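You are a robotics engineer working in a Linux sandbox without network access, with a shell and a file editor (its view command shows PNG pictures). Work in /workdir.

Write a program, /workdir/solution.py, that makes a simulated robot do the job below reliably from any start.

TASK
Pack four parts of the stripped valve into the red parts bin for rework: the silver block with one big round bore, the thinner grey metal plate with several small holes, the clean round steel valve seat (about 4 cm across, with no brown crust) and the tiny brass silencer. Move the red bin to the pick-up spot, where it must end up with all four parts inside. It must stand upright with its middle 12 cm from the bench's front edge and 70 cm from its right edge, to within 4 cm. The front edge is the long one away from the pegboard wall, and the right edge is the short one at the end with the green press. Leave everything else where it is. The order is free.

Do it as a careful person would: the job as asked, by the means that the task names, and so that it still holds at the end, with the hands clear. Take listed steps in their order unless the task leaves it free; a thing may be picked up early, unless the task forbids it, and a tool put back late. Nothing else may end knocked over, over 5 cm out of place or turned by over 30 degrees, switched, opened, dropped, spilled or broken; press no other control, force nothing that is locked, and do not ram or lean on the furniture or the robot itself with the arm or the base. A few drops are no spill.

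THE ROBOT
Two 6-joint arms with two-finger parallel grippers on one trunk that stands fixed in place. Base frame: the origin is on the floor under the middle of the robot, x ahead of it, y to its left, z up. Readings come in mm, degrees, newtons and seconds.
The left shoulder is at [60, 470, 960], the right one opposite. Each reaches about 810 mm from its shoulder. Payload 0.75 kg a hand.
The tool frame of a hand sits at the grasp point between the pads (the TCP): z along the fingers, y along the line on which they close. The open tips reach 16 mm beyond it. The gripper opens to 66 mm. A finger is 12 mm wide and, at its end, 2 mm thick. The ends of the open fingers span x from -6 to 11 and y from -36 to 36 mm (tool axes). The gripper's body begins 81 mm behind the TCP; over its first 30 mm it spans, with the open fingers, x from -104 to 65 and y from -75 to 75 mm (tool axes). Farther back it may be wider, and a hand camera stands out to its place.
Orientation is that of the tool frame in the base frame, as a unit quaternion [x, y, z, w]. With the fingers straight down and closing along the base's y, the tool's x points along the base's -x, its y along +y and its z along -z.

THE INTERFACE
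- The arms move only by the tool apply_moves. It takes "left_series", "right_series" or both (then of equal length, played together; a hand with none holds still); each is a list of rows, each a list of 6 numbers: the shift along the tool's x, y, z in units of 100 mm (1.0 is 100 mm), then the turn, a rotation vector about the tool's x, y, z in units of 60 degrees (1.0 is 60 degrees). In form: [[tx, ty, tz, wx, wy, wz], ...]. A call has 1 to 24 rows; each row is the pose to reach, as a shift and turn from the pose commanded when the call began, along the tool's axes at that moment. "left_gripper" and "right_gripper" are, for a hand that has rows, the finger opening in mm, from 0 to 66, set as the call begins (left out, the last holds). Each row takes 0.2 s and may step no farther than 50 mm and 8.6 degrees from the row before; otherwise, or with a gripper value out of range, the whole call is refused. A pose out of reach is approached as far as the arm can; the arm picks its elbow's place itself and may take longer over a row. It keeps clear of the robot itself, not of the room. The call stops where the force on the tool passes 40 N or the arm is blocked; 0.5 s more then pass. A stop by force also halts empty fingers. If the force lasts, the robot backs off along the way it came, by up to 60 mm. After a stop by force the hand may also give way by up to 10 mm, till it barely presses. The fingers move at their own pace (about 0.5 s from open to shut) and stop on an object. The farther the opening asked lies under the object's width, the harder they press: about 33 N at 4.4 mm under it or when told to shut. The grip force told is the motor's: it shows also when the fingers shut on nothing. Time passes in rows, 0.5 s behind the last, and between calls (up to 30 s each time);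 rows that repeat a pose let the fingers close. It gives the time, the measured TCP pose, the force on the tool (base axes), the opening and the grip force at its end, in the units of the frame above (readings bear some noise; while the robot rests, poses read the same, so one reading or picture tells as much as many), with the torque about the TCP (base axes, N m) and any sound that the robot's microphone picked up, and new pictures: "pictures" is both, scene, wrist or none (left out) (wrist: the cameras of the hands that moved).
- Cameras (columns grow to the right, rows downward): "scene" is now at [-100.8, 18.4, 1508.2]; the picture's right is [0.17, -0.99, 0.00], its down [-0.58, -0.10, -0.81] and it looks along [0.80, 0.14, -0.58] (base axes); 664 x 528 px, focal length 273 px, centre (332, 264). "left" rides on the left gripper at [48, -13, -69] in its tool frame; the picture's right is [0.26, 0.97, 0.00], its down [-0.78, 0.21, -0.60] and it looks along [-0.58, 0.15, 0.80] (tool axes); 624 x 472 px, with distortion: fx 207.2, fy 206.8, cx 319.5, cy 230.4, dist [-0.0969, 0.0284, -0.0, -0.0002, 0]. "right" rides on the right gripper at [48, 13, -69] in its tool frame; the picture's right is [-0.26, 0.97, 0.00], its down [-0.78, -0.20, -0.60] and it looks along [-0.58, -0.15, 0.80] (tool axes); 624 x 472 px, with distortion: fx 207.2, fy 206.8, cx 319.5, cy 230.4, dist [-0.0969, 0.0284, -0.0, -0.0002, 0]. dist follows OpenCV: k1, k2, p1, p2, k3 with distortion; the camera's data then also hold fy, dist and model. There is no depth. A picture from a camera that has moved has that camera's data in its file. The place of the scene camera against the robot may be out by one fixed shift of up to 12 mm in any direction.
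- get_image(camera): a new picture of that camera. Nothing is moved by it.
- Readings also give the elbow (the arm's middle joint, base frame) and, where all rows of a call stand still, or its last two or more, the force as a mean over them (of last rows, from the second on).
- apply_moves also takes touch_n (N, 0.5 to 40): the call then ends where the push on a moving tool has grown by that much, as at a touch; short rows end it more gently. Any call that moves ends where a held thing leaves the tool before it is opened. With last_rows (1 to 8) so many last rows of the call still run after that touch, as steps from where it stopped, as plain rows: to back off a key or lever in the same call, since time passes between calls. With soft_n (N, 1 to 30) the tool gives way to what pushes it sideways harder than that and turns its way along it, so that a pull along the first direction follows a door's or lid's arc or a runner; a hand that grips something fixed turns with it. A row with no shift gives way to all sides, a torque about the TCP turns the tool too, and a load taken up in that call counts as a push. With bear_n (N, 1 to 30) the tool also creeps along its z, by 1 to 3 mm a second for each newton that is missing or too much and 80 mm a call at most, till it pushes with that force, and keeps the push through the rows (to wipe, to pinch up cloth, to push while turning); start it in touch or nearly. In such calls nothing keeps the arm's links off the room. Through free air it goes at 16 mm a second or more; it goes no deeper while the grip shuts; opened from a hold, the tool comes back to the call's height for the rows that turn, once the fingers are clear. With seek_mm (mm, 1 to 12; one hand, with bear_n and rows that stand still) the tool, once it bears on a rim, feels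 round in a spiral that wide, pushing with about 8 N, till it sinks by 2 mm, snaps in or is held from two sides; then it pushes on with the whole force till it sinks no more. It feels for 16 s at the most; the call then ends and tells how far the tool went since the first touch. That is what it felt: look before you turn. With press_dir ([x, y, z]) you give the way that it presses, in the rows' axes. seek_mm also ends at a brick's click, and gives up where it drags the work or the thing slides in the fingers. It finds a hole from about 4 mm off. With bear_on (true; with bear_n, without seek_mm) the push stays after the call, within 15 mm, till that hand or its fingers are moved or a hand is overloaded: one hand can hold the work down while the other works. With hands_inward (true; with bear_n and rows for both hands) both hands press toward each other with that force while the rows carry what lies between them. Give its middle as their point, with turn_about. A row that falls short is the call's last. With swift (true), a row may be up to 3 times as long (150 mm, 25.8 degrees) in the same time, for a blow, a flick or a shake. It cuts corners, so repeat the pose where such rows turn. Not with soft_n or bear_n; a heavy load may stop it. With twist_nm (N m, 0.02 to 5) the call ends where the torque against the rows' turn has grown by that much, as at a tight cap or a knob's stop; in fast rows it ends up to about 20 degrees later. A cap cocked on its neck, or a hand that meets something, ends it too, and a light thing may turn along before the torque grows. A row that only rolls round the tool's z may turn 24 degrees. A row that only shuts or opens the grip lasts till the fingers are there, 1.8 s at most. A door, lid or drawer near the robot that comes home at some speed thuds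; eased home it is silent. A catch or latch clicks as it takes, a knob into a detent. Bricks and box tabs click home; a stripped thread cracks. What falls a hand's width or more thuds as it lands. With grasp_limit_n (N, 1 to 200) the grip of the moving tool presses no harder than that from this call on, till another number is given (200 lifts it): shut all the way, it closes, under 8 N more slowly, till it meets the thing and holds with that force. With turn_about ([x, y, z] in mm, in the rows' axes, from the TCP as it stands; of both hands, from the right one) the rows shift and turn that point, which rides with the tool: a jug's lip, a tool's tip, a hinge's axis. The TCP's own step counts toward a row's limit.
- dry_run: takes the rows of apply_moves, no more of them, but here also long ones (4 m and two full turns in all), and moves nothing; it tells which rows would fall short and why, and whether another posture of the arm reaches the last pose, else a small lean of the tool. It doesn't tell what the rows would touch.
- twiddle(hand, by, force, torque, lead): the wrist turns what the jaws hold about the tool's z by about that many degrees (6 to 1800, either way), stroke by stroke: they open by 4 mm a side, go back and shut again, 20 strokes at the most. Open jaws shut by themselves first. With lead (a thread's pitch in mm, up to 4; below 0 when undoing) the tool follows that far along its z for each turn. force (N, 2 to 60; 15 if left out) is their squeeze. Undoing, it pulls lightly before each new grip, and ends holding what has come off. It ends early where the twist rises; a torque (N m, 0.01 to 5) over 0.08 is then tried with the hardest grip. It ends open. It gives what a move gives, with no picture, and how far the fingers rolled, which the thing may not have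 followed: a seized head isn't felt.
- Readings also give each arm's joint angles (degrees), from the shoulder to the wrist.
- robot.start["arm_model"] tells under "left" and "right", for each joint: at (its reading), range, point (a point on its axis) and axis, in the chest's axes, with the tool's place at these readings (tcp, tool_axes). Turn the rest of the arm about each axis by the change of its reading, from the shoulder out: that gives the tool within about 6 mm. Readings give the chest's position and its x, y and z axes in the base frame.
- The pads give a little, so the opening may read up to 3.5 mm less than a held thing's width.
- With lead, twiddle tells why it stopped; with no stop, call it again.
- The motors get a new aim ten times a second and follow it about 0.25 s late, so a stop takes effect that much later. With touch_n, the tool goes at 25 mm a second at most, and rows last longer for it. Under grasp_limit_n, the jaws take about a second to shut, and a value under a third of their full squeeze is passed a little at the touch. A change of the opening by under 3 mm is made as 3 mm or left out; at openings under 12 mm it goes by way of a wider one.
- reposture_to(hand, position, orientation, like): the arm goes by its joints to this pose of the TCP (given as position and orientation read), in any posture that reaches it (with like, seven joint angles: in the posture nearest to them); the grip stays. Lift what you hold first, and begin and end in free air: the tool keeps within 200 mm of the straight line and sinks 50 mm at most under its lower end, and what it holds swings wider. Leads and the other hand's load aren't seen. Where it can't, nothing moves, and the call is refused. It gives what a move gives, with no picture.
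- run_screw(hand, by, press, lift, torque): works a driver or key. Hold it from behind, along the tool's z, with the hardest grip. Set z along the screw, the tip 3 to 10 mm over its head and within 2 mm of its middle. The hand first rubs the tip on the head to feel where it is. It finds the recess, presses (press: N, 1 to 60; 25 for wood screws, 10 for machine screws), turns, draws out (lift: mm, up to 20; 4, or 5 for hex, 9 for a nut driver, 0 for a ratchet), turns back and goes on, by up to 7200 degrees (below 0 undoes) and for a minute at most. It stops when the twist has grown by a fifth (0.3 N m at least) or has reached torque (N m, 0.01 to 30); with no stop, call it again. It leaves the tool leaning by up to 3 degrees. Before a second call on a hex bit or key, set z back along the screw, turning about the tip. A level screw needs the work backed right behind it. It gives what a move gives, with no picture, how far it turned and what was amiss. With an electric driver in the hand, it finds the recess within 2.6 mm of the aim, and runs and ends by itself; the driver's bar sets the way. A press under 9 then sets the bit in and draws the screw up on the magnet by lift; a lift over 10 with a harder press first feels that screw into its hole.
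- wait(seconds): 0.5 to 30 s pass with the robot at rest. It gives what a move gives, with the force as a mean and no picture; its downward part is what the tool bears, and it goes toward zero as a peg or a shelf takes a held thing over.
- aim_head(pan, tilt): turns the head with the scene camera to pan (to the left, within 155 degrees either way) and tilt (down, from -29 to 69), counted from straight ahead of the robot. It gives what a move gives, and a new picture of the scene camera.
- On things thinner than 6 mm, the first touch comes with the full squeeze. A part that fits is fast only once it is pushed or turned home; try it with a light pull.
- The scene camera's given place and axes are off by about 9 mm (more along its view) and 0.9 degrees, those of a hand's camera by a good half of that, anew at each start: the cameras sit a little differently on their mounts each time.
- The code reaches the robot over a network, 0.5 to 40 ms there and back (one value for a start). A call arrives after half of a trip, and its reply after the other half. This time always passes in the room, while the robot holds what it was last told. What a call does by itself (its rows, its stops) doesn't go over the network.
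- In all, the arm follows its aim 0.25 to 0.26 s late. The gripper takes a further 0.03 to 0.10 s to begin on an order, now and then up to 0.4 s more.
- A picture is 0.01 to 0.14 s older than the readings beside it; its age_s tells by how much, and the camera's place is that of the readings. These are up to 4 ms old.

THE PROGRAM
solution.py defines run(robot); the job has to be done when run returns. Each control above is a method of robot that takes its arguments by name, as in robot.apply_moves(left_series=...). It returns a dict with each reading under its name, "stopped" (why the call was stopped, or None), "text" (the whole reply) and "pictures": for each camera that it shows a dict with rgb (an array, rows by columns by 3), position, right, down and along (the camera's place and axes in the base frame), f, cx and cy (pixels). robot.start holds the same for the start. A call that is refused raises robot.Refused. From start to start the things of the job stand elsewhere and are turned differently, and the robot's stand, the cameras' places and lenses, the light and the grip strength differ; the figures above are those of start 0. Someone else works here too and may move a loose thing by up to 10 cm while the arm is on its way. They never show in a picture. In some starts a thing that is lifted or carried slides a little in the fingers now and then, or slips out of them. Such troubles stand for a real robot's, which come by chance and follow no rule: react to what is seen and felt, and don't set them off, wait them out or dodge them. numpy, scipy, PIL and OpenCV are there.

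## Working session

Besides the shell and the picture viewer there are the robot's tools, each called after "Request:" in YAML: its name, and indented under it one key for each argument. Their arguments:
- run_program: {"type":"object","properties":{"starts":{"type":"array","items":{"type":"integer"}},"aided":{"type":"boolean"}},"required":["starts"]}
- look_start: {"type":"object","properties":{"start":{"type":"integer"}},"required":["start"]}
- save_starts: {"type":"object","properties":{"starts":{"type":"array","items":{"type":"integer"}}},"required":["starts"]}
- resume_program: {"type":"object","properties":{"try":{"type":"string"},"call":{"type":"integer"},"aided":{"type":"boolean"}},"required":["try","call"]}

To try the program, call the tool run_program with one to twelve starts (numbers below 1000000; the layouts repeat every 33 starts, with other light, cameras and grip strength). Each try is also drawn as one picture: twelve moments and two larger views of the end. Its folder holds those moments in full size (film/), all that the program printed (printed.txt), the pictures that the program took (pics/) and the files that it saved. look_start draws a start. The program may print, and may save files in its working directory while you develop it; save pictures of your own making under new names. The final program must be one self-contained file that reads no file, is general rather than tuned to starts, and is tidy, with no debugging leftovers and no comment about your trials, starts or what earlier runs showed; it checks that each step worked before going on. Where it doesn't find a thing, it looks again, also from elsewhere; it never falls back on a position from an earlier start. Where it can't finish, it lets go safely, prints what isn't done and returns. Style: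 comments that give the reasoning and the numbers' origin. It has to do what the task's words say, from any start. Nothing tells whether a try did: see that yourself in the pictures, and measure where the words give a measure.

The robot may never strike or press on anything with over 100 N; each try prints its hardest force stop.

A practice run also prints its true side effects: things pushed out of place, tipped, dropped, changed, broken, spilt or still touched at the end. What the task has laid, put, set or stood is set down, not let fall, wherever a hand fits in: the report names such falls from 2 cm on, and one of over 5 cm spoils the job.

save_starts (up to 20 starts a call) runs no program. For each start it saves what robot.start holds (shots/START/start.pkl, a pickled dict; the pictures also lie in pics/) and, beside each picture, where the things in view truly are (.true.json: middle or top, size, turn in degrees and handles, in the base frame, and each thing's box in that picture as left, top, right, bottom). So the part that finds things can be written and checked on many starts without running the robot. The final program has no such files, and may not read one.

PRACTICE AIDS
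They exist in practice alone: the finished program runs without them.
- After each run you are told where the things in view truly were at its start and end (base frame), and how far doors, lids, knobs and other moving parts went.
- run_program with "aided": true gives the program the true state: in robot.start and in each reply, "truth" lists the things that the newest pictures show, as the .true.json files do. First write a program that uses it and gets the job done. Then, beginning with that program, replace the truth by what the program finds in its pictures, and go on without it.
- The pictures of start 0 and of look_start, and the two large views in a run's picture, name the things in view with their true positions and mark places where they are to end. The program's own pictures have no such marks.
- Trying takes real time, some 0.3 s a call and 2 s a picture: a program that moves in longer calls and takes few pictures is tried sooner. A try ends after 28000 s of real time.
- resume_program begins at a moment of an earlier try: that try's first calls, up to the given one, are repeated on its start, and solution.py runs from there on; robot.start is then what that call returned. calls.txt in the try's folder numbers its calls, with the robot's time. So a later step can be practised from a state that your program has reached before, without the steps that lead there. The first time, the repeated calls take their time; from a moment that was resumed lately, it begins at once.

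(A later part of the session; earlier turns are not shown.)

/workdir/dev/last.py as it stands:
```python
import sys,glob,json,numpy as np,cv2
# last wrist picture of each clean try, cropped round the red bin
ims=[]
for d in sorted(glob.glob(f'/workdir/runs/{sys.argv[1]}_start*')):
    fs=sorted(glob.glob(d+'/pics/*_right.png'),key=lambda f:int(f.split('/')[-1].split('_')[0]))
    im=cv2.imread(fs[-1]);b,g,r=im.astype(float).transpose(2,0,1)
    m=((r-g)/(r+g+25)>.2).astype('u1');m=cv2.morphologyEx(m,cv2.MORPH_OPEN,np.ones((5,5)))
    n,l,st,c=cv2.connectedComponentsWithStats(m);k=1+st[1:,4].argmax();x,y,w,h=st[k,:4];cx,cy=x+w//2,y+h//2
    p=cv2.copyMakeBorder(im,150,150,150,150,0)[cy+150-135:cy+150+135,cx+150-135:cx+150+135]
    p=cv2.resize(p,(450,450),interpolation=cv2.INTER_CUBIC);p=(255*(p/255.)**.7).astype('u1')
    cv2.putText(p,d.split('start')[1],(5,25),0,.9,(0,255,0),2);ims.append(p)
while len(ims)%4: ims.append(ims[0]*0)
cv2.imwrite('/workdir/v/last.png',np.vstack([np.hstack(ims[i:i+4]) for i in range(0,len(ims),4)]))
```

Request:
run_program:
  starts: [228,229,230,231,232,233,234,235,236,237,238]

```text
start 228: the program ran to its end; ended at 702 s after 565 calls; force stops 0; side effects: none; picture: runs/029_start228/film.png
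truly, at the start (base frame, mm): valve seat middle [555.0, 192.0, 899.0], turned -133.0 degrees; rework bin top [436.0, 67.0, 884.0], turned 72.0 degrees; cylinder block middle [367.0, 279.0, 894.0], turned 126.0 degrees; manifold plate middle [515.0, 296.0, 888.0], turned -150.0 degrees; rework bin middle [436.0, 67.0, 920.0], turned 72.0 degrees; workbench top top [630.0, 150.0, 880.0], turned -90.0 degrees; dust cap middle [605.0, -155.0, 948.0], turned -86.0 degrees; dispensing valve body middle [604.0, -155.0, 916.0], turned -86.0 degrees
truly, at the end (base frame, mm): valve seat middle [377.0, -185.0, 905.0], turned -48.0 degrees; cylinder block middle [410.0, -214.0, 898.0], turned -14.0 degrees; manifold plate middle [459.0, -208.0, 892.0], turned 168.0 degrees; rework bin middle [419.0, -199.0, 920.0], turned 77.0 degrees; workbench top top [630.0, 150.0, 880.0], turned -90.0 degrees; test record slip middle [375.0, -716.0, 881.0], its own corners [[325.0, -682.0, 880.0], [325.0, -750.0, 880.0], [425.0, -750.0, 880.0], [425.0, -682.0, 880.0]], 100% lying open; test record slip middle [379.0, -788.0, 881.0], its own corners [[329.0, -754.0, 880.0], [329.0, -822.0, 880.0], [429.0, -822.0, 880.0], [429.0, -754.0, 880.0]], 100% lying open; test record slip middle [375.0, -860.0, 881.0], its own corners [[325.0, -826.0, 880.0], [325.0, -894.0, 881.0], [425.0, -894.0, 880.0], [425.0, -826.0, 880.0]], 100% lying open; blue rag middle [429.0, -543.0, 881.0], its own corners [[291.0, -426.0, 881.0], [307.0, -664.0, 881.0], [550.0, -652.0, 881.0], [535.0, -415.0, 882.0]], 100% lying open; ink pad middle [485.0, -745.0, 886.0], turned -88.0 degrees; rubber stamp middle [490.0, -845.0, 918.0], turned -90.0 degrees
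truly, parts that move: vice screw bar turns from 0 (shut) to 200 (open) degrees: 0 at the start, 0 to 0 on the way, 0 at the end; vice jaw slides from 0 (shut) to 80 (open) mm: 0 at the start, 0 to 0 on the way, 0 at the end; gland nut turns from 0 (shut) to 360 (open) degrees: 0 at the start, 0 to 0 on the way, 0 at the end; measure button slides from 0 (shut) to 3 (open) mm: -0 at the start, -0 to -0 on the way, -0 at the end; clamp pad slides from 0 (shut) to 3 (open) mm: -0 at the start, -0 to -0 on the way, -0 at the end; clamp bar turns from -3 (shut) to 90 (open) degrees: 82 at the start, 82 to 82 on the way, 82 at the end; top tool cabinet drawer slides from 0 (shut) to 475 (open) mm: 0 at the start, 0 to 0 on the way, 0 at the end; tester power switch turns from -25 (shut) to 25 (open) degrees: -25 at the start, -25 to -25 on the way, -25 at the end
Trouble: the bin is no longer under the hand
Trouble: the plate has slid in the fingers
Trouble: stopped in row 1 (left hand): the held thing left the tool; the commanded pose is now the measured one
Trouble: the plate slipped out
Trouble: stopped in row 7 (left hand): the held thing left the tool; the commanded pose is now the measured one
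Done: the full bin is at the pick-up spot.

start 229: the program ran to its end; ended at 585 s after 479 calls; force stops 0; side effects: none; picture: runs/029_start229/film.png
truly, at the start (base frame, mm): valve seat middle [374.0, 192.0, 899.0], turned 104.0 degrees; rework bin top [345.0, -21.0, 884.0], turned -110.0 degrees; brass silencer middle [396.0, -242.0, 886.0], turned 162.0 degrees; cylinder block middle [391.0, 135.0, 894.0], turned -89.0 degrees; manifold plate middle [317.0, 296.0, 888.0], turned 156.0 degrees; rework bin middle [345.0, -21.0, 920.0], turned -110.0 degrees; workbench top top [580.0, 100.0, 880.0], turned -90.0 degrees; dust cap middle [555.0, -205.0, 948.0], turned -86.0 degrees; dispensing valve body middle [554.0, -205.0, 916.0], turned -86.0 degrees; gland nut middle [603.0, 214.0, 891.0], turned to 0.0 degrees (shut 0.0, open 360.0); dust cap middle [650.0, -210.0, 948.0], turned -97.0 degrees; coil connector middle [609.0, 237.0, 891.0], turned -88.0 degrees
truly, at the end (base frame, mm): valve seat middle [401.0, -262.0, 903.0], turned 6.0 degrees; rework bin top [359.0, -243.0, 884.0], turned -111.0 degrees; cylinder block middle [370.0, -228.0, 898.0], turned 160.0 degrees; manifold plate middle [320.0, -227.0, 892.0], turned 159.0 degrees; rework bin middle [359.0, -243.0, 920.0], turned -111.0 degrees; workbench top top [580.0, 100.0, 880.0], turned -90.0 degrees; test record slip middle [325.0, -766.0, 881.0], its own corners [[275.0, -732.0, 880.0], [275.0, -800.0, 880.0], [375.0, -800.0, 880.0], [375.0, -732.0, 880.0]], 100% lying open; blue rag middle [379.0, -593.0, 881.0], its own corners [[241.0, -476.0, 881.0], [257.0, -714.0, 881.0], [500.0, -702.0, 881.0], [485.0, -464.0, 882.0]], 100% lying open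; test record slip middle [329.0, -838.0, 881.0], its own corners [[279.0, -804.0, 880.0], [279.0, -872.0, 880.0], [379.0, -872.0, 880.0], [379.0, -804.0, 880.0]], 100% lying open; ink pad middle [435.0, -795.0, 886.0], turned -88.0 degrees; test record slip middle [325.0, -910.0, 881.0], its own corners [[275.0, -876.0, 880.0], [275.0, -944.0, 881.0], [375.0, -944.0, 880.0], [375.0, -876.0, 880.0]], 100% lying open; rubber stamp middle [440.0, -895.0, 918.0], turned -90.0 degrees; parts scale tare button middle [529.0, 705.0, 899.0], slid to -0.0 (shut 0.0, open 2.0); stem guide block middle [545.0, -730.0, 895.0], turned -82.0 degrees; solenoid coil middle [540.0, 575.0, 895.0], turned -80.0 degrees; stem guide block middle [540.0, -815.0, 895.0], turned -96.0 degrees
truly, parts that move: gland nut turns from 0 (shut) to 360 (open) degrees: 0 at the start, 0 to 0 on the way, 0 at the end; vice jaw slides from 0 (shut) to 80 (open) mm: 0 at the start, 0 to 0 on the way, 0 at the end; vice screw bar turns from 0 (shut) to 200 (open) degrees: 0 at the start, 0 to 0 on the way, 0 at the end; bronze bush slides from 0 (shut) to 10 (open) mm: 0 at the start, 0 to 0 on the way, 0 at the end; parts scale tare button slides from 0 (shut) to 2 (open) mm: -0 at the start, -0 to -0 on the way, -0 at the end; coil tester switch turns from -25 (shut) to 25 (open) degrees: -25 at the start, -25 to -25 on the way, -25 at the end; measure button slides from 0 (shut) to 3 (open) mm: -0 at the start, -0 to -0 on the way, -0 at the end; clamp pad slides from 0 (shut) to 3 (open) mm: -0 at the start, -0 to -0 on the way, -0 at the end
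Trouble: stopped in row 1 (right hand): the held thing left the tool; the commanded pose is now the measured one
Done: the full bin is at the pick-up spot.

start 230: the program ran to its end; ended at 558 s after 454 calls; force stops 0; side effects: none; picture: runs/029_start230/film.png
truly, at the start (base frame, mm): valve seat middle [373.0, 45.0, 899.0], turned -12.0 degrees; rework bin top [369.0, -99.0, 884.0], turned 16.0 degrees; cylinder block middle [387.0, 166.0, 894.0], turned -74.0 degrees; manifold plate middle [404.0, 385.0, 888.0], turned -26.0 degrees; rework bin middle [369.0, -99.0, 920.0], turned 16.0 degrees; workbench top top [580.0, 100.0, 880.0], turned -90.0 degrees; dust cap middle [555.0, -205.0, 948.0], turned -86.0 degrees; dispensing valve body middle [554.0, -205.0, 916.0], turned -86.0 degrees; gland nut middle [603.0, 214.0, 891.0], turned to 0.0 degrees (shut 0.0, open 360.0); dust cap middle [650.0, -210.0, 948.0], turned -97.0 degrees; coil connector middle [609.0, 237.0, 891.0], turned -88.0 degrees
truly, at the end (base frame, mm): valve seat middle [362.0, -207.0, 903.0], turned 35.0 degrees; rework bin top [372.0, -249.0, 884.0], turned 16.0 degrees; cylinder block middle [354.0, -251.0, 898.0], turned 106.0 degrees; manifold plate middle [385.0, -291.0, 892.0], turned 107.0 degrees; rework bin middle [372.0, -249.0, 920.0], turned 16.0 degrees; workbench top top [580.0, 100.0, 880.0], turned -90.0 degrees; test record slip middle [325.0, -766.0, 881.0], its own corners [[275.0, -732.0, 880.0], [275.0, -800.0, 880.0], [375.0, -800.0, 880.0], [375.0, -732.0, 880.0]], 100% lying open; blue rag middle [379.0, -593.0, 881.0], its own corners [[241.0, -476.0, 881.0], [257.0, -714.0, 881.0], [500.0, -702.0, 881.0], [485.0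, -464.0, 882.0]], 100% lying open; test record slip middle [329.0, -838.0, 881.0], its own corners [[279.0, -804.0, 880.0], [279.0, -872.0, 880.0], [379.0, -872.0, 880.0], [379.0, -804.0, 880.0]], 100% lying open; ink pad middle [435.0, -795.0, 886.0], turned -88.0 degrees; test record slip middle [325.0, -910.0, 881.0], its own corners [[275.0, -876.0, 880.0], [275.0, -944.0, 881.0], [375.0, -944.0, 880.0], [375.0, -876.0, 880.0]], 100% lying open; rubber stamp middle [440.0, -895.0, 918.0], turned -90.0 degrees; stem guide block middle [545.0, -730.0, 895.0], turned -82.0 degrees; bronze bush middle [540.0, -815.0, 912.0], slid to 0.0 (shut 0.0, open 10.0); solenoid coil middle [540.0, 575.0, 895.0], turned -80.0 degrees; stem guide block middle [540.0, -815.0, 895.0], turned -96.0 degrees
truly, parts that move: gland nut turns from 0 (shut) to 360 (open) degrees: 0 at the start, 0 to 0 on the way, 0 at the end; vice jaw slides from 0 (shut) to 80 (open) mm: 0 at the start, 0 to 0 on the way, 0 at the end; bronze bush slides from 0 (shut) to 10 (open) mm: 0 at the start, 0 to 0 on the way, 0 at the end; coil tester switch turns from -25 (shut) to 25 (open) degrees: -25 at the start, -25 to -25 on the way, -25 at the end; measure button slides from 0 (shut) to 3 (open) mm: -0 at the start, -0 to -0 on the way, -0 at the end; parts scale tare button slides from 0 (shut) to 2 (open) mm: -0 at the start, -0 to -0 on the way, -0 at the end; clamp pad slides from 0 (shut) to 3 (open) mm: -0 at the start, -0 to -0 on the way, -0 at the end; vice screw bar turns from 0 (shut) to 200 (open) degrees: 0 at the start, 0 to 0 on the way, 0 at the end
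Done: the full bin is at the pick-up spot.

start 231: the program ran to its end; ended at 528 s after 426 calls; force stops 0; side effects: none; picture: runs/029_start231/film.png
truly, at the start (base frame, mm): valve seat middle [551.0, 241.0, 899.0], turned -76.0 degrees; rework bin top [424.0, -71.0, 884.0], turned -3.0 degrees; cylinder block middle [322.0, 112.0, 894.0], turned -176.0 degrees; manifold plate middle [363.0, 372.0, 888.0], turned 155.0 degrees; rework bin middle [424.0, -71.0, 920.0], turned -3.0 degrees; workbench top top [630.0, 150.0, 880.0], turned -90.0 degrees; dust cap middle [605.0, -155.0, 948.0], turned -86.0 degrees; vice jaw middle [310.0, 1010.0, 950.0], slid to 0.0 (shut 0.0, open 80.0); vice screw bar middle [235.0, 1010.0, 926.0], turned to 0.0 degrees (shut 0.0, open 200.0); dispensing valve body middle [604.0, -155.0, 916.0], turned -86.0 degrees; solenoid coil middle [590.0, 625.0, 895.0], turned -80.0 degrees; coil tester switch middle [578.0, 525.0, 892.0], turned to -25.0 degrees (shut -25.0, open 25.0)
truly, at the end (base frame, mm): valve seat middle [416.0, -160.0, 903.0], turned -66.0 degrees; cylinder block middle [390.0, -195.0, 898.0], turned 84.0 degrees; manifold plate middle [409.0, -248.0, 892.0], turned -87.0 degrees; rework bin middle [411.0, -201.0, 920.0], turned -5.0 degrees; workbench top top [630.0, 150.0, 880.0], turned -90.0 degrees; test record slip middle [375.0, -716.0, 881.0], its own corners [[325.0, -682.0, 880.0], [325.0, -750.0, 880.0], [425.0, -750.0, 880.0], [425.0, -682.0, 880.0]], 100% lying open; test record slip middle [379.0, -788.0, 881.0], its own corners [[329.0, -754.0, 880.0], [329.0, -822.0, 880.0], [429.0, -822.0, 880.0], [429.0, -754.0, 880.0]], 100% lying open; test record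 slip middle [375.0, -860.0, 881.0], its own corners [[325.0, -826.0, 880.0], [325.0, -894.0, 881.0], [425.0, -894.0, 880.0], [425.0, -826.0, 880.0]], 100% lying open; blue rag middle [429.0, -543.0, 881.0], its own corners [[291.0, -426.0, 881.0], [307.0, -664.0, 881.0], [550.0, -652.0, 881.0], [535.0, -414.0, 882.0]], 100% lying open; ink pad middle [485.0, -745.0, 886.0], turned -88.0 degrees; rubber stamp middle [490.0, -845.0, 918.0], turned -90.0 degrees
truly, parts that move: vice jaw slides from 0 (shut) to 80 (open) mm: 0 at the start, 0 to 0 on the way, 0 at the end; vice screw bar turns from 0 (shut) to 200 (open) degrees: 0 at the start, 0 to 0 on the way, 0 at the end; coil tester switch turns from -25 (shut) to 25 (open) degrees: -25 at the start, -25 to -25 on the way, -25 at the end; measure button slides from 0 (shut) to 3 (open) mm: -0 at the start, -0 to -0 on the way, -0 at the end; gland nut turns from 0 (shut) to 360 (open) degrees: 0 at the start, 0 to 0 on the way, 0 at the end; clamp pad slides from 0 (shut) to 3 (open) mm: -0 at the start, -0 to -0 on the way, -0 at the end; clamp bar turns from -3 (shut) to 90 (open) degrees: 82 at the start, 82 to 82 on the way, 82 at the end; toggle clamp turns from 0 (shut) to 95 (open) degrees: 95 at the start, 95 to 95 on the way, 95 at the end
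Done: the full bin is at the pick-up spot.

start 232: the program ran to its end; ended at 518 s after 411 calls; force stops 0; side effects: none; picture: runs/029_start232/film.png
truly, at the start (base frame, mm): valve seat middle [467.0, 209.0, 899.0], turned 124.0 degrees; rework bin top [377.0, -85.0, 884.0], turned 111.0 degrees; cylinder block middle [382.0, 53.0, 894.0], turned 39.0 degrees; manifold plate middle [408.0, 156.0, 888.0], turned 174.0 degrees; rework bin middle [377.0, -85.0, 920.0], turned 111.0 degrees; workbench top top [580.0, 50.0, 880.0], turned -90.0 degrees; dust cap middle [555.0, -255.0, 948.0], turned -86.0 degrees; dispensing valve body middle [554.0, -255.0, 916.0], turned -86.0 degrees; coil connector middle [609.0, 187.0, 891.0], turned -88.0 degrees; grease brush middle [600.0, 285.0, 883.0], turned 2.0 degrees
truly, at the end (base frame, mm): valve seat middle [322.0, -299.0, 903.0], turned -127.0 degrees; rework bin top [366.0, -290.0, 884.0], turned 112.0 degrees; cylinder block middle [366.0, -311.0, 898.0], turned 22.0 degrees; manifold plate middle [402.0, -271.0, 892.0], turned -157.0 degrees; rework bin middle [366.0, -290.0, 920.0], turned 112.0 degrees; workbench top top [580.0, 50.0, 880.0], turned -90.0 degrees; test record slip middle [325.0, -816.0, 881.0], its own corners [[275.0, -782.0, 880.0], [275.0, -850.0, 880.0], [375.0, -850.0, 880.0], [375.0, -782.0, 880.0]], 100% lying open; blue rag middle [379.0, -643.0, 881.0], its own corners [[241.0, -526.0, 881.0], [257.0, -764.0, 881.0], [500.0, -752.0, 881.0], [485.0, -514.0, 882.0]], 100% lying open; test record slip middle [329.0, -888.0, 881.0], its own corners [[279.0, -854.0, 880.0], [279.0, -922.0, 880.0], [379.0, -922.0, 880.0], [379.0, -854.0, 880.0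]], 100% lying open; ink pad middle [435.0, -845.0, 886.0], turned -88.0 degrees; test record slip middle [325.0, -960.0, 881.0], its own corners [[275.0, -926.0, 880.0], [275.0, -994.0, 881.0], [375.0, -994.0, 880.0], [375.0, -926.0, 880.0]], 100% lying open; parts scale tare button middle [529.0, 655.0, 899.0], slid to -0.0 (shut 0.0, open 2.0); rubber stamp middle [440.0, -945.0, 918.0], turned -90.0 degrees; stem guide block middle [545.0, -780.0, 895.0], turned -82.0 degrees; cross screwdriver middle [555.0, -620.0, 895.0], turned 86.0 degrees; solenoid coil middle [540.0, 525.0, 895.0], turned -80.0 degrees
truly, parts that move: vice jaw slides from 0 (shut) to 80 (open) mm: 0 at the start, 0 to 0 on the way, 0 at the end; vice screw bar turns from 0 (shut) to 200 (open) degrees: 0 at the start, 0 to 0 on the way, 0 at the end; gland nut turns from 0 (shut) to 360 (open) degrees: 0 at the start, 0 to 0 on the way, 0 at the end; bronze bush slides from 0 (shut) to 10 (open) mm: 0 at the start, 0 to 0 on the way, 0 at the end; parts scale tare button slides from 0 (shut) to 2 (open) mm: -0 at the start, -0 to -0 on the way, -0 at the end; coil tester switch turns from -25 (shut) to 25 (open) degrees: -25 at the start, -25 to -25 on the way, -25 at the end; measure button slides from 0 (shut) to 3 (open) mm: -0 at the start, -0 to -0 on the way, -0 at the end; clamp pad slides from 0 (shut) to 3 (open) mm: -0 at the start, -0 to -0 on the way, -0 at the end
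Trouble: the plate is no longer under the hand
Done: the full bin is at the pick-up spot.

start 233: the program ran to its end; ended at 546 s after 439 calls; force stops 0; side effects: none; picture: runs/029_start233/film.png
truly, at the start (base frame, mm): valve seat middle [456.0, 121.0, 899.0], turned -92.0 degrees; rework bin top [393.0, -7.0, 884.0], turned 6.0 degrees; cylinder block middle [304.0, 171.0, 894.0], turned 173.0 degrees; manifold plate middle [391.0, 348.0, 888.0], turned 163.0 degrees; rework bin middle [393.0, -7.0, 920.0], turned 6.0 degrees; workbench top top [580.0, 100.0, 880.0], turned -90.0 degrees; dust cap middle [555.0, -205.0, 948.0], turned -86.0 degrees; dispensing valve body middle [554.0, -205.0, 916.0], turned -86.0 degrees; dust cap middle [650.0, -210.0, 948.0], turned -97.0 degrees; gland nut middle [603.0, 214.0, 891.0], turned to 0.0 degrees (shut 0.0, open 360.0)
truly, at the end (base frame, mm): valve seat middle [365.0, -214.0, 903.0], turned -75.0 degrees; rework bin top [364.0, -253.0, 884.0], turned 5.0 degrees; cylinder block middle [346.0, -252.0, 898.0], turned 92.0 degrees; manifold plate middle [370.0, -295.0, 892.0], turned 98.0 degrees; rework bin middle [364.0, -253.0, 920.0], turned 5.0 degrees; workbench top top [580.0, 100.0, 880.0], turned -90.0 degrees; test record slip middle [325.0, -766.0, 881.0], its own corners [[275.0, -732.0, 880.0], [275.0, -800.0, 880.0], [375.0, -800.0, 880.0], [375.0, -732.0, 880.0]], 100% lying open; blue rag middle [379.0, -593.0, 881.0], its own corners [[241.0, -476.0, 881.0], [257.0, -714.0, 881.0], [500.0, -702.0, 881.0], [485.0, -464.0, 882.0]], 100% lying open; test record slip middle [329.0, -838.0, 881.0], its own corners [[279.0, -804.0, 880.0], [279.0, -872.0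, 880.0], [379.0, -872.0, 880.0], [379.0, -804.0, 880.0]], 100% lying open; ink pad middle [435.0, -795.0, 886.0], turned -88.0 degrees; test record slip middle [325.0, -910.0, 881.0], its own corners [[275.0, -876.0, 880.0], [275.0, -944.0, 881.0], [375.0, -944.0, 880.0], [375.0, -876.0, 880.0]], 100% lying open; rubber stamp middle [440.0, -895.0, 918.0], turned -90.0 degrees; stem guide block middle [545.0, -730.0, 895.0], turned -82.0 degrees; solenoid coil middle [540.0, 575.0, 895.0], turned -80.0 degrees; stem guide block middle [540.0, -815.0, 895.0], turned -96.0 degrees; cross screwdriver middle [555.0, -570.0, 895.0], turned 86.0 degrees
truly, parts that move: gland nut turns from 0 (shut) to 360 (open) degrees: 0 at the start, 0 to 0 on the way, 0 at the end; vice jaw slides from 0 (shut) to 80 (open) mm: 0 at the start, 0 to 0 on the way, 0 at the end; parts scale tare button slides from 0 (shut) to 2 (open) mm: -0 at the start, -0 to -0 on the way, -0 at the end; bronze bush slides from 0 (shut) to 10 (open) mm: 0 at the start, 0 to 0 on the way, 0 at the end; measure button slides from 0 (shut) to 3 (open) mm: -0 at the start, -0 to -0 on the way, -0 at the end; coil tester switch turns from -25 (shut) to 25 (open) degrees: -25 at the start, -25 to -25 on the way, -25 at the end; vice screw bar turns from 0 (shut) to 200 (open) degrees: 0 at the start, 0 to 0 on the way, 0 at the end; clamp pad slides from 0 (shut) to 3 (open) mm: -0 at the start, -0 to -0 on the way, -0 at the end
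Done: the full bin is at the pick-up spot.

start 234: the program ran to its end; ended at 622 s after 488 calls; force stops 0; side effects: none; picture: runs/029_start234/film.png
truly, at the start (base frame, mm): valve seat middle [464.0, 106.0, 899.0], turned 93.0 degrees; rework bin top [486.0, -3.0, 884.0], turned -97.0 degrees; cylinder block middle [503.0, 164.0, 894.0], turned 93.0 degrees; manifold plate middle [452.0, 305.0, 888.0], turned 10.0 degrees; rework bin middle [486.0, -3.0, 920.0], turned -97.0 degrees; workbench top top [630.0, 100.0, 880.0], turned -90.0 degrees; dust cap middle [605.0, -205.0, 948.0], turned -86.0 degrees; dispensing valve body middle [604.0, -205.0, 916.0], turned -86.0 degrees
truly, at the end (base frame, mm): valve seat middle [467.0, -225.0, 904.0], turned -32.0 degrees; rework bin top [423.0, -248.0, 884.0], turned -92.0 degrees; cylinder block middle [428.0, -227.0, 898.0], turned 178.0 degrees; manifold plate middle [380.0, -249.0, 892.0], turned 8.0 degrees; rework bin middle [423.0, -248.0, 920.0], turned -92.0 degrees; workbench top top [630.0, 100.0, 880.0], turned -90.0 degrees; test record slip middle [375.0, -766.0, 881.0], its own corners [[325.0, -732.0, 880.0], [325.0, -800.0, 880.0], [425.0, -800.0, 880.0], [425.0, -732.0, 880.0]], 100% lying open; test record slip middle [379.0, -838.0, 881.0], its own corners [[329.0, -804.0, 880.0], [329.0, -872.0, 880.0], [429.0, -872.0, 880.0], [429.0, -804.0, 880.0]], 100% lying open; blue rag middle [429.0, -593.0, 881.0], its own corners [[291.0, -476.0, 881.0], [307.0, -714.0, 881.0], [550.0, -702.0, 881.0], [535.0, -464.0, 882.0]], 100% lying open; test record slip middle [375.0, -910.0, 881.0], its own corners [[325.0, -876.0, 880.0], [325.0, -944.0, 881.0],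 [425.0, -944.0, 880.0], [425.0, -876.0, 880.0]], 100% lying open; ink pad middle [485.0, -795.0, 886.0], turned -88.0 degrees; rubber stamp middle [490.0, -895.0, 918.0], turned -90.0 degrees
truly, parts that move: vice screw bar turns from 0 (shut) to 200 (open) degrees: 0 at the start, 0 to 0 on the way, 0 at the end; vice jaw slides from 0 (shut) to 80 (open) mm: 0 at the start, 0 to 0 on the way, 0 at the end; measure button slides from 0 (shut) to 3 (open) mm: -0 at the start, -0 to -0 on the way, -0 at the end; coil tester switch turns from -25 (shut) to 25 (open) degrees: -25 at the start, -25 to -25 on the way, -25 at the end; gland nut turns from 0 (shut) to 360 (open) degrees: 0 at the start, 0 to 0 on the way, 0 at the end; gauge lifting lever turns from 0 (shut) to 48 (open) degrees: -0 at the start, -0 to -0 on the way, -0 at the end; clamp pad slides from 0 (shut) to 3 (open) mm: -0 at the start, -0 to -0 on the way, -0 at the end; clamp bar turns from -3 (shut) to 90 (open) degrees: 82 at the start, 82 to 82 on the way, 82 at the end
Trouble: the bin is no longer under the hand
Trouble: the plate is no longer under the hand
Done: the full bin is at the pick-up spot.

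start 235: the program ran to its end; ended at 522 s after 411 calls; force stops 0; side effects: none; picture: runs/029_start235/film.png
truly, at the start (base frame, mm): valve seat middle [415.0, 159.0, 899.0], turned 110.0 degrees; rework bin top [291.0, -41.0, 884.0], turned -18.0 degrees; cylinder block middle [274.0, 257.0, 894.0], turned 46.0 degrees; manifold plate middle [436.0, 305.0, 888.0], turned 43.0 degrees; rework bin middle [291.0, -41.0, 920.0], turned -18.0 degrees; workbench top top [530.0, 150.0, 880.0], turned -90.0 degrees; dust cap middle [505.0, -155.0, 948.0], turned -86.0 degrees; dispensing valve body middle [504.0, -155.0, 916.0], turned -86.0 degrees; dust cap middle [600.0, -160.0, 948.0], turned -97.0 degrees; dispensing valve body middle [599.0, -160.0, 916.0], turned -97.0 degrees; gland nut middle [553.0, 264.0, 891.0], turned to 0.0 degrees (shut 0.0, open 360.0); hex key middle [495.0, -320.0, 881.0], turned -85.0 degrees; coil connector middle [559.0, 287.0, 891.0], turned -88.0 degrees
truly, at the end (base frame, mm): valve seat middle [355.0, -216.0, 903.0], turned 18.0 degrees; rework bin top [326.0, -193.0, 884.0], turned -16.0 degrees; cylinder block middle [301.0, -228.0, 898.0], turned -105.0 degrees; manifold plate middle [330.0, -160.0, 892.0], turned 111.0 degrees; rework bin middle [326.0, -193.0, 920.0], turned -16.0 degrees; workbench top top [530.0, 150.0, 880.0], turned -90.0 degrees; test record slip middle [275.0, -716.0, 881.0], its own corners [[225.0, -682.0, 880.0], [225.0, -750.0, 880.0], [325.0, -750.0, 880.0], [325.0, -682.0, 880.0]], 100% lying open; test record slip middle [279.0, -788.0, 881.0], its own corners [[229.0, -754.0, 880.0], [229.0, -822.0, 880.0], [329.0, -822.0, 880.0], [329.0, -754.0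, 880.0]], 100% lying open; ink pad middle [385.0, -745.0, 886.0], turned -88.0 degrees; test record slip middle [275.0, -860.0, 881.0], its own corners [[225.0, -826.0, 880.0], [225.0, -894.0, 881.0], [325.0, -894.0, 880.0], [325.0, -826.0, 880.0]], 100% lying open; blue rag middle [329.0, -543.0, 881.0], its own corners [[191.0, -426.0, 881.0], [207.0, -664.0, 881.0], [450.0, -652.0, 881.0], [435.0, -414.0, 882.0]], 100% lying open; rubber stamp middle [390.0, -845.0, 918.0], turned -90.0 degrees; bronze bush middle [495.0, -680.0, 912.0], slid to 0.0 (shut 0.0, open 10.0); bronze bush middle [490.0, -765.0, 912.0], slid to 0.0 (shut 0.0, open 10.0); solenoid coil middle [490.0, 625.0, 895.0], turned -80.0 degrees; stem guide block middle [495.0, -680.0, 895.0], turned -82.0 degrees
truly, parts that move: gland nut turns from 0 (shut) to 360 (open) degrees: 0 at the start, 0 to 0 on the way, 0 at the end; vice jaw slides from 0 (shut) to 80 (open) mm: 0 at the start, 0 to 0 on the way, 0 at the end; vice screw bar turns from 0 (shut) to 200 (open) degrees: 0 at the start, 0 to 0 on the way, 0 at the end; measure button slides from 0 (shut) to 3 (open) mm: -0 at the start, -0 to -0 on the way, -0 at the end; clamp pad slides from 0 (shut) to 3 (open) mm: -0 at the start, -0 to -0 on the way, -0 at the end; bronze bush slides from 0 (shut) to 10 (open) mm: 0 at the start, 0 to 0 on the way, 0 at the end; override button slides from 0 (shut) to 2 (open) mm: -0 at the start, -0 to -0 on the way, -0 at the end; coil tester switch turns from -25 (shut) to 25 (open) degrees: -25 at the start, -25 to -25 on the way, -25 at the end
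Trouble: stopped in row 12 (right hand): the held thing left the tool; the commanded pose is now the measured one
Trouble: stopped in row 5 (right hand): the held thing left the tool; the commanded pose is now the measured one
Done: the full bin is at the pick-up spot.

start 236: the program ran to its end; ended at 685 s after 558 calls; force stops 0; side effects: none; picture: runs/029_start236/film.png
truly, at the start (base frame, mm): valve seat middle [415.0, 171.0, 899.0], turned -9.0 degrees; rework bin top [336.0, -3.0, 884.0], turned 97.0 degrees; brass silencer middle [356.0, -247.0, 886.0], turned 6.0 degrees; cylinder block middle [355.0, 131.0, 894.0], turned 166.0 degrees; manifold plate middle [284.0, 303.0, 888.0], turned 115.0 degrees; rework bin middle [336.0, -3.0, 920.0], turned 97.0 degrees; workbench top top [530.0, 100.0, 880.0], turned -90.0 degrees; dust cap middle [505.0, -205.0, 948.0], turned -86.0 degrees; dispensing valve body middle [504.0, -205.0, 916.0], turned -86.0 degrees; gland nut middle [553.0, 214.0, 891.0], turned to 0.0 degrees (shut 0.0, open 360.0); coil connector middle [560.0, 237.0, 891.0], turned -88.0 degrees; dust cap middle [600.0, -210.0, 948.0], turned -97.0 degrees; dispensing valve body middle [599.0, -210.0, 916.0], turned -97.0 degrees; hex key middle [495.0, -370.0, 881.0], turned -85.0 degrees; grease brush middle [550.0, 335.0, 883.0], turned 2.0 degrees; solenoid valve middle [615.0, 233.0, 891.0], turned -88.0 degrees
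truly, at the end (base frame, mm): valve seat middle [287.0, -242.0, 903.0], turned 93.0 degrees; rework bin top [326.0, -242.0, 884.0], turned 92.0 degrees; cylinder block middle [325.0, -265.0, 898.0], turned 1.0 degrees; manifold plate middle [373.0, -242.0, 892.0], turned 9.0 degrees; rework bin middle [326.0, -242.0, 920.0], turned 92.0 degrees; workbench top top [530.0, 100.0, 880.0], turned -90.0 degrees; test record slip middle [275.0, -766.0, 881.0], its own corners [[225.0, -732.0, 880.0], [225.0, -800.0, 880.0], [325.0, -800.0, 880.0], [325.0, -732.0, 880.0]], 100% lying open; blue rag middle [329.0, -593.0, 881.0], its own corners [[191.0, -476.0, 881.0], [207.0, -714.0, 881.0], [450.0, -702.0, 881.0], [435.0, -464.0, 882.0]], 100% lying open; test record slip middle [279.0, -838.0, 881.0], its own corners [[229.0, -804.0, 880.0], [229.0, -872.0, 880.0], [329.0, -872.0, 880.0], [329.0, -804.0, 880.0]], 100% lying open; ink pad middle [385.0, -795.0, 886.0], turned -88.0 degrees; test record slip middle [275.0, -910.0, 881.0], its own corners [[225.0, -876.0, 880.0], [225.0, -944.0, 881.0], [325.0, -944.0, 880.0], [325.0, -876.0, 880.0]], 100% lying open; rubber stamp middle [390.0, -895.0, 918.0], turned -90.0 degrees; parts scale tare button middle [479.0, 705.0, 899.0], slid to -0.0 (shut 0.0, open 2.0); stem guide block middle [495.0, -730.0, 895.0], turned -82.0 degrees; bronze bush middle [490.0, -815.0, 912.0], slid to 0.0 (shut 0.0, open 10.0); stem guide block middle [490.0, -815.0, 895.0], turned -96.0 degrees
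truly, parts that move: gland nut turns from 0 (shut) to 360 (open) degrees: 0 at the start, 0 to 0 on the way, 0 at the end; vice jaw slides from 0 (shut) to 80 (open) mm: 0 at the start, 0 to 0 on the way, 0 at the end; coil tester switch turns from -25 (shut) to 25 (open) degrees: -25 at the start, -25 to -25 on the way, -25 at the end; bronze bush slides from 0 (shut) to 10 (open) mm: 0 at the start, 0 to 0 on the way, 0 at the end; parts scale tare button slides from 0 (shut) to 2 (open) mm: -0 at the start, -0 to -0 on the way, -0 at the end; measure button slides from 0 (shut) to 3 (open) mm: -0 at the start, -0 to -0 on the way, -0 at the end; clamp pad slides from 0 (shut) to 3 (open) mm: -0 at the start, -0 to -0 on the way, -0 at the end; vice screw bar turns from 0 (shut) to 200 (open) degrees: 0 at the start, 0 to 0 on the way, 0 at the end
Trouble: stopped in row 4 (right hand): the held thing left the tool; the commanded pose is now the measured one
Trouble: the silencer is no longer under the hand
Done: the full bin is at the pick-up spot.

start 237: the program ran to its end; ended at 565 s after 454 calls; force stops 0; side effects: none; picture: runs/029_start237/film.png
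truly, at the start (base frame, mm): valve seat middle [426.0, 71.0, 899.0], turned -156.0 degrees; rework bin top [426.0, -63.0, 884.0], turned 96.0 degrees; cylinder block middle [299.0, 56.0, 894.0], turned -84.0 degrees; manifold plate middle [362.0, 300.0, 888.0], turned -27.0 degrees; rework bin middle [426.0, -63.0, 920.0], turned 96.0 degrees; workbench top top [580.0, 50.0, 880.0], turned -90.0 degrees; dust cap middle [555.0, -255.0, 948.0], turned -86.0 degrees; dispensing valve body middle [554.0, -255.0, 916.0], turned -86.0 degrees; dust cap middle [650.0, -260.0, 948.0], turned -97.0 degrees; gland nut middle [603.0, 164.0, 891.0], turned to 0.0 degrees (shut 0.0, open 360.0); hex key middle [545.0, -420.0, 881.0], turned -85.0 degrees; dispensing valve body middle [649.0, -260.0, 916.0], turned -97.0 degrees; coil connector middle [609.0, 187.0, 891.0], turned -88.0 degrees
truly, at the end (base frame, mm): valve seat middle [334.0, -301.0, 903.0], turned -51.0 degrees; rework bin top [373.0, -298.0, 884.0], turned 99.0 degrees; cylinder block middle [371.0, -317.0, 898.0], turned -179.0 degrees; manifold plate middle [410.0, -289.0, 892.0], turned 12.0 degrees; rework bin middle [373.0, -298.0, 920.0], turned 99.0 degrees; workbench top top [580.0, 50.0, 880.0], turned -90.0 degrees; blue rag middle [379.0, -643.0, 881.0], its own corners [[241.0, -526.0, 881.0], [257.0, -764.0, 881.0], [500.0, -752.0, 881.0], [485.0, -515.0, 882.0]], 100% lying open; test record slip middle [325.0, -816.0, 881.0], its own corners [[275.0, -782.0, 880.0], [275.0, -850.0, 880.0], [375.0, -850.0, 880.0], [375.0, -782.0, 880.0]], 100% lying open; test record slip middle [329.0, -888.0, 881.0], its own corners [[279.0, -854.0, 880.0], [279.0, -922.0, 880.0], [379.0, -922.0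, 880.0], [379.0, -854.0, 880.0]], 100% lying open; ink pad middle [435.0, -845.0, 886.0], turned -88.0 degrees; test record slip middle [325.0, -960.0, 881.0], its own corners [[275.0, -926.0, 880.0], [275.0, -994.0, 881.0], [375.0, -994.0, 880.0], [375.0, -926.0, 880.0]], 100% lying open; rubber stamp middle [440.0, -945.0, 918.0], turned -90.0 degrees; stem guide block middle [545.0, -780.0, 895.0], turned -82.0 degrees; cross screwdriver middle [555.0, -620.0, 895.0], turned 86.0 degrees; solenoid coil middle [540.0, 525.0, 895.0], turned -80.0 degrees
truly, parts that move: gland nut turns from 0 (shut) to 360 (open) degrees: 0 at the start, 0 to 0 on the way, 0 at the end; vice jaw slides from 0 (shut) to 80 (open) mm: 0 at the start, 0 to 0 on the way, 0 at the end; bronze bush slides from 0 (shut) to 10 (open) mm: 0 at the start, 0 to 0 on the way, 0 at the end; parts scale tare button slides from 0 (shut) to 2 (open) mm: -0 at the start, -0 to -0 on the way, -0 at the end; coil tester switch turns from -25 (shut) to 25 (open) degrees: -25 at the start, -25 to -25 on the way, -25 at the end; measure button slides from 0 (shut) to 3 (open) mm: -0 at the start, -0 to -0 on the way, -0 at the end; gauge lifting lever turns from 0 (shut) to 48 (open) degrees: -0 at the start, -0 to -0 on the way, -0 at the end; clamp pad slides from 0 (shut) to 3 (open) mm: -0 at the start, -0 to -0 on the way, -0 at the end
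Done: the full bin is at the pick-up spot.

start 238: the program ran to its end; ended at 511 s after 403 calls; force stops 0; side effects: none; picture: runs/029_start238/film.png
truly, at the start (base frame, mm): valve seat middle [377.0, 91.0, 899.0], turned 159.0 degrees; rework bin top [371.0, -71.0, 884.0], turned -40.0 degrees; cylinder block middle [376.0, 170.0, 894.0], turned -29.0 degrees; manifold plate middle [459.0, 175.0, 888.0], turned 163.0 degrees; rework bin middle [371.0, -71.0, 920.0], turned -40.0 degrees; workbench top top [580.0, 50.0, 880.0], turned -90.0 degrees; dust cap middle [555.0, -255.0, 948.0], turned -86.0 degrees; dispensing valve body middle [554.0, -255.0, 916.0], turned -86.0 degrees; gland nut middle [603.0, 164.0, 891.0], turned to 0.0 degrees (shut 0.0, open 360.0); coil connector middle [609.0, 187.0, 891.0], turned -88.0 degrees
truly, at the end (base frame, mm): valve seat middle [394.0, -266.0, 903.0], turned 137.0 degrees; cylinder block middle [351.0, -281.0, 898.0], turned -134.0 degrees; manifold plate middle [332.0, -328.0, 892.0], turned 50.0 degrees; rework bin middle [362.0, -298.0, 920.0], turned -42.0 degrees; workbench top top [580.0, 50.0, 880.0], turned -90.0 degrees; blue rag middle [379.0, -643.0, 881.0], its own corners [[241.0, -526.0, 881.0], [257.0, -764.0, 881.0], [500.0, -752.0, 881.0], [485.0, -514.0, 882.0]], 100% lying open; test record slip middle [325.0, -816.0, 881.0], its own corners [[275.0, -782.0, 880.0], [275.0, -850.0, 880.0], [375.0, -850.0, 880.0], [375.0, -782.0, 880.0]], 100% lying open; test record slip middle [329.0, -888.0, 881.0], its own corners [[279.0, -854.0, 880.0], [279.0, -922.0, 880.0], [379.0, -922.0, 880.0], [379.0, -854.0, 880.0]], 100% lying open; ink pad middle [435.0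, -845.0, 886.0], turned -88.0 degrees; test record slip middle [325.0, -960.0, 881.0], its own corners [[275.0, -926.0, 880.0], [275.0, -994.0, 881.0], [375.0, -994.0, 880.0], [375.0, -926.0, 880.0]], 100% lying open; parts scale tare button middle [529.0, 655.0, 899.0], slid to -0.0 (shut 0.0, open 2.0); rubber stamp middle [440.0, -945.0, 918.0], turned -90.0 degrees; stem guide block middle [545.0, -780.0, 895.0], turned -82.0 degrees; cross screwdriver middle [555.0, -620.0, 895.0], turned 86.0 degrees; bronze bush middle [540.0, -865.0, 912.0], slid to 0.0 (shut 0.0, open 10.0); solenoid coil middle [540.0, 525.0, 895.0], turned -80.0 degrees
truly, parts that move: gland nut turns from 0 (shut) to 360 (open) degrees: 0 at the start, 0 to 0 on the way, 0 at the end; vice jaw slides from 0 (shut) to 80 (open) mm: 0 at the start, 0 to 0 on the way, 0 at the end; bronze bush slides from 0 (shut) to 10 (open) mm: 0 at the start, 0 to 0 on the way, 0 at the end; parts scale tare button slides from 0 (shut) to 2 (open) mm: -0 at the start, -0 to -0 on the way, -0 at the end; coil tester switch turns from -25 (shut) to 25 (open) degrees: -25 at the start, -25 to -25 on the way, -25 at the end; measure button slides from 0 (shut) to 3 (open) mm: -0 at the start, -0 to -0 on the way, -0 at the end; vice screw bar turns from 0 (shut) to 200 (open) degrees: 0 at the start, 0 to 0 on the way, 0 at the end; clamp pad slides from 0 (shut) to 3 (open) mm: -0 at the start, -0 to -0 on the way, -0 at the end
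Done: the full bin is at the pick-up spot.
```

```bash
cd /workdir && python dev/last.py 029
```

```text
(no output)
```

View /workdir/v/last.png

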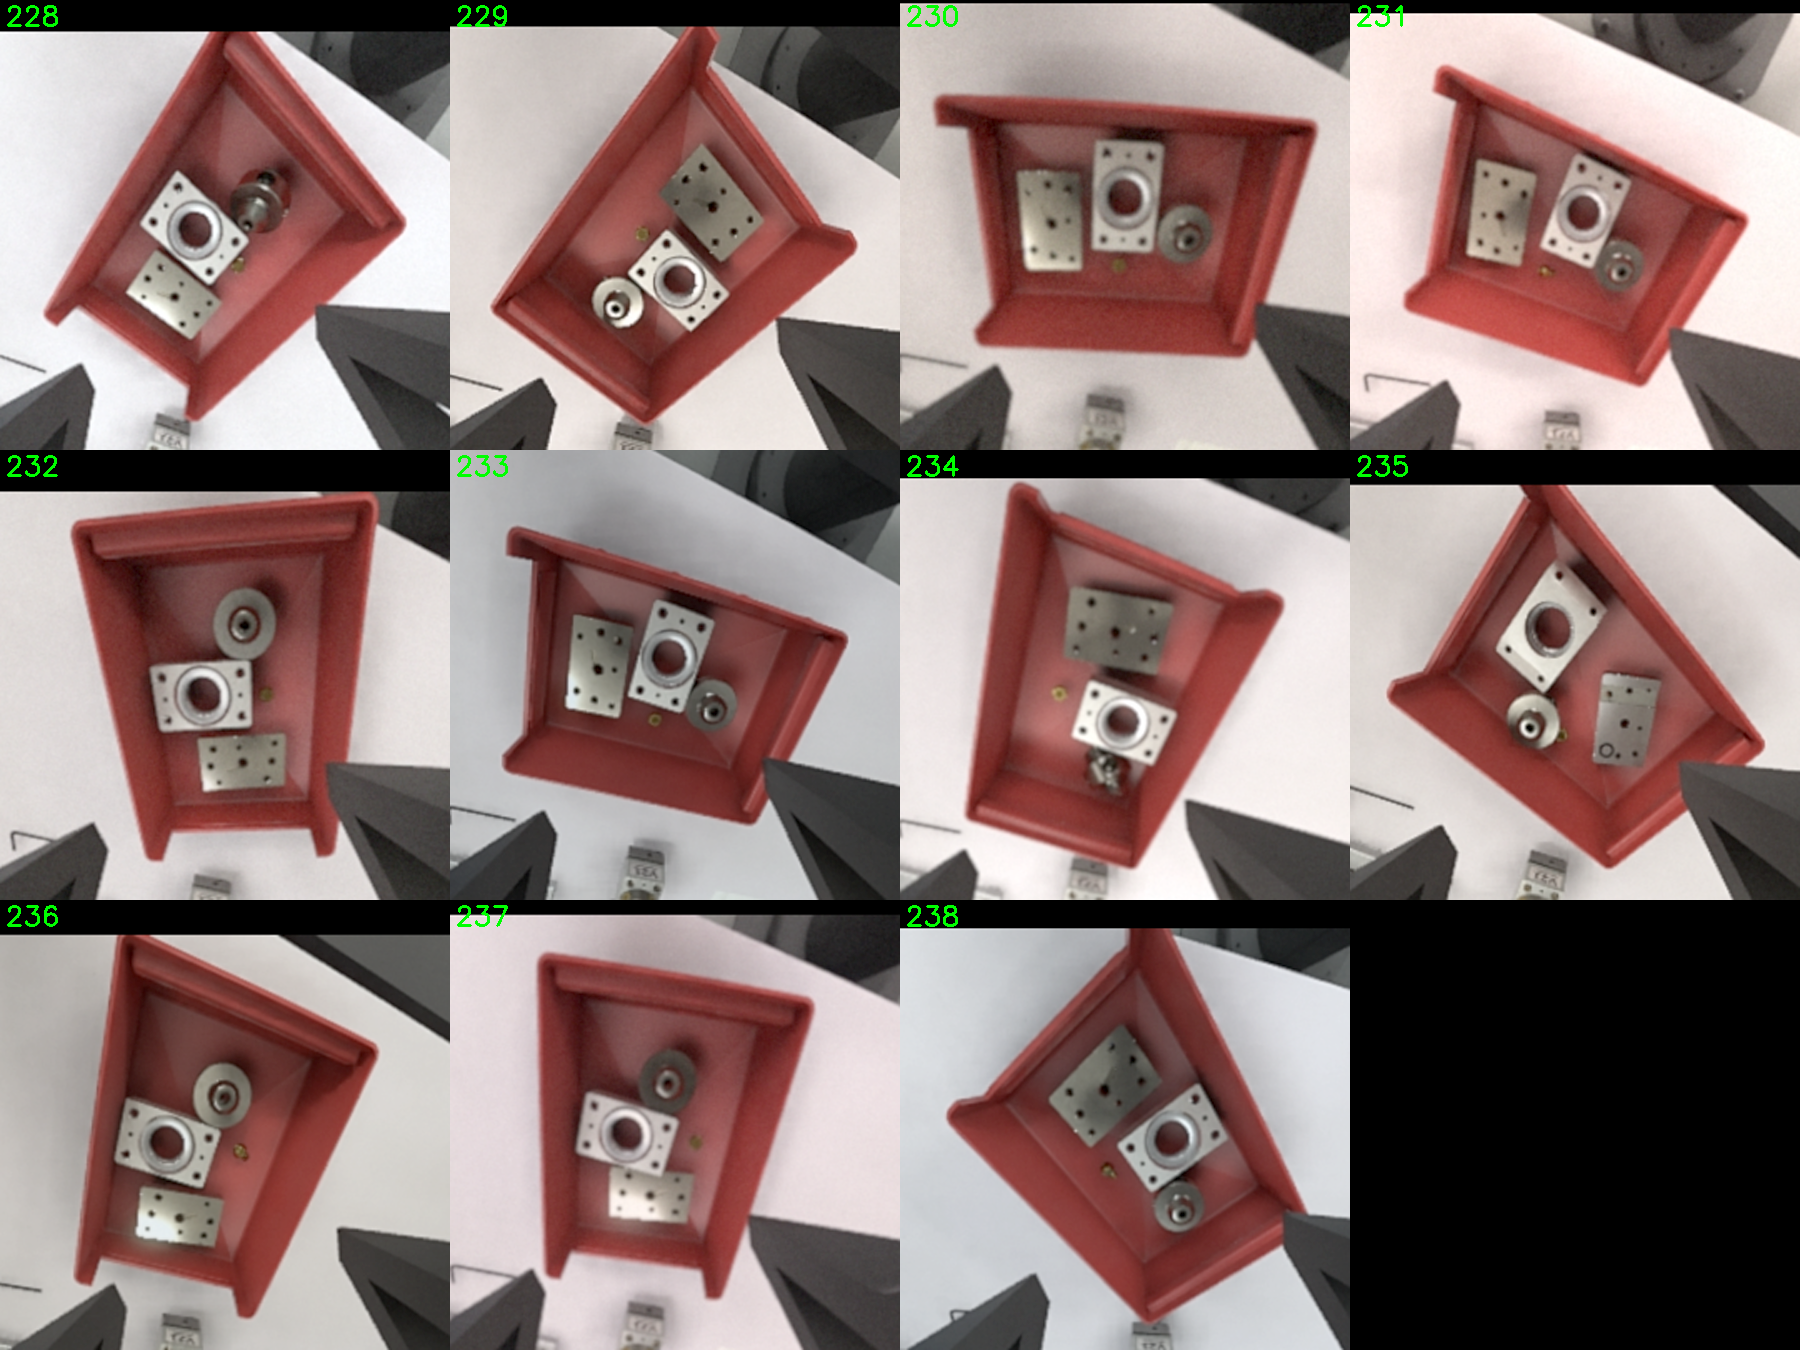

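```bash
cd /workdir && ls runs/029_start235 | head; cat runs/029_start235/printed.txt; grep -n "left the tool" runs/029_start235/calls.txt | cut -c1-260; echo; sed -n 1,3p runs/029_start235/calls.txt | cut -c1-260; ls runs/029_start235/pics | grep png | wc -l; ls runs/029_start235/pics | grep png | tail -45 | tr '\n' ' '; echo; ls runs/029_start234/pics | grep png | tail -16 | tr '\n' ' '; cat dev/pm.py
```

```text
calls.txt
film
film.png
pics
printed.txt
solution.py
Trouble: stopped in row 12 (right hand): the held thing left the tool; the commanded pose is now the measured one
Trouble: stopped in row 5 (right hand): the held thing left the tool; the commanded pose is now the measured one
Done: the full bin is at the pick-up spot.

1 4.0 s apply_moves
2 6.3 s apply_moves
3 7.2 s apply_moves
65
065_right.png 098_right.png 100_right.png 107_right.png 121_right.png 123_right.png 126_right.png 129_right.png 143_right.png 148_left.png 154_left.png 156_left.png 166_left.png 189_right.png 194_right.png 197_right.png 206_right.png 217_right.png 223_left.png 228_left.png 230_left.png 241_left.png 259_right.png 264_right.png 267_right.png 280_right.png 289_right.png 291_right.png 293_right.png 299_right.png 302_right.png 312_right.png 319_right.png 348_right.png 354_left.png 359_left.png 361_left.png 373_left.png 395_right.png 399_right.png 403_right.png 418_right.png 425_right.png 452_right.png 454_scene.png 
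438_right.png 442_right.png 444_right.png 456_right.png 463_right.png 492_right.png 494_scene.png 497_right.png 502_right.png 514_right.png 516_right.png 518_right.png 520_right.png 530_right.png 532_scene.png 533_scene.png import sys,glob,numpy as np,cv2
run,cols,scale=sys.argv[1],int(sys.argv[2]),float(sys.argv[3]);ims=[]
for n in sys.argv[4:]:
    f=glob.glob(f'/workdir/runs/{run}/pics/{int(n):03d}_*.png')[0];im=cv2.imread(f)[:472,:624].copy()
    im=cv2.resize(im,None,fx=scale,fy=scale,interpolation=cv2.INTER_AREA if scale<1 else cv2.INTER_CUBIC)
    cv2.putText(im,f.split('/')[-1][:-4],(5,20),0,.6,(0,255,0),2);ims.append(im)
while len(ims)%cols: ims.append(ims[0]*0)
cv2.imwrite('/workdir/v/m.png',np.vstack([np.hstack(ims[i:i+cols]) for i in range(0,len(ims),cols)]))
```

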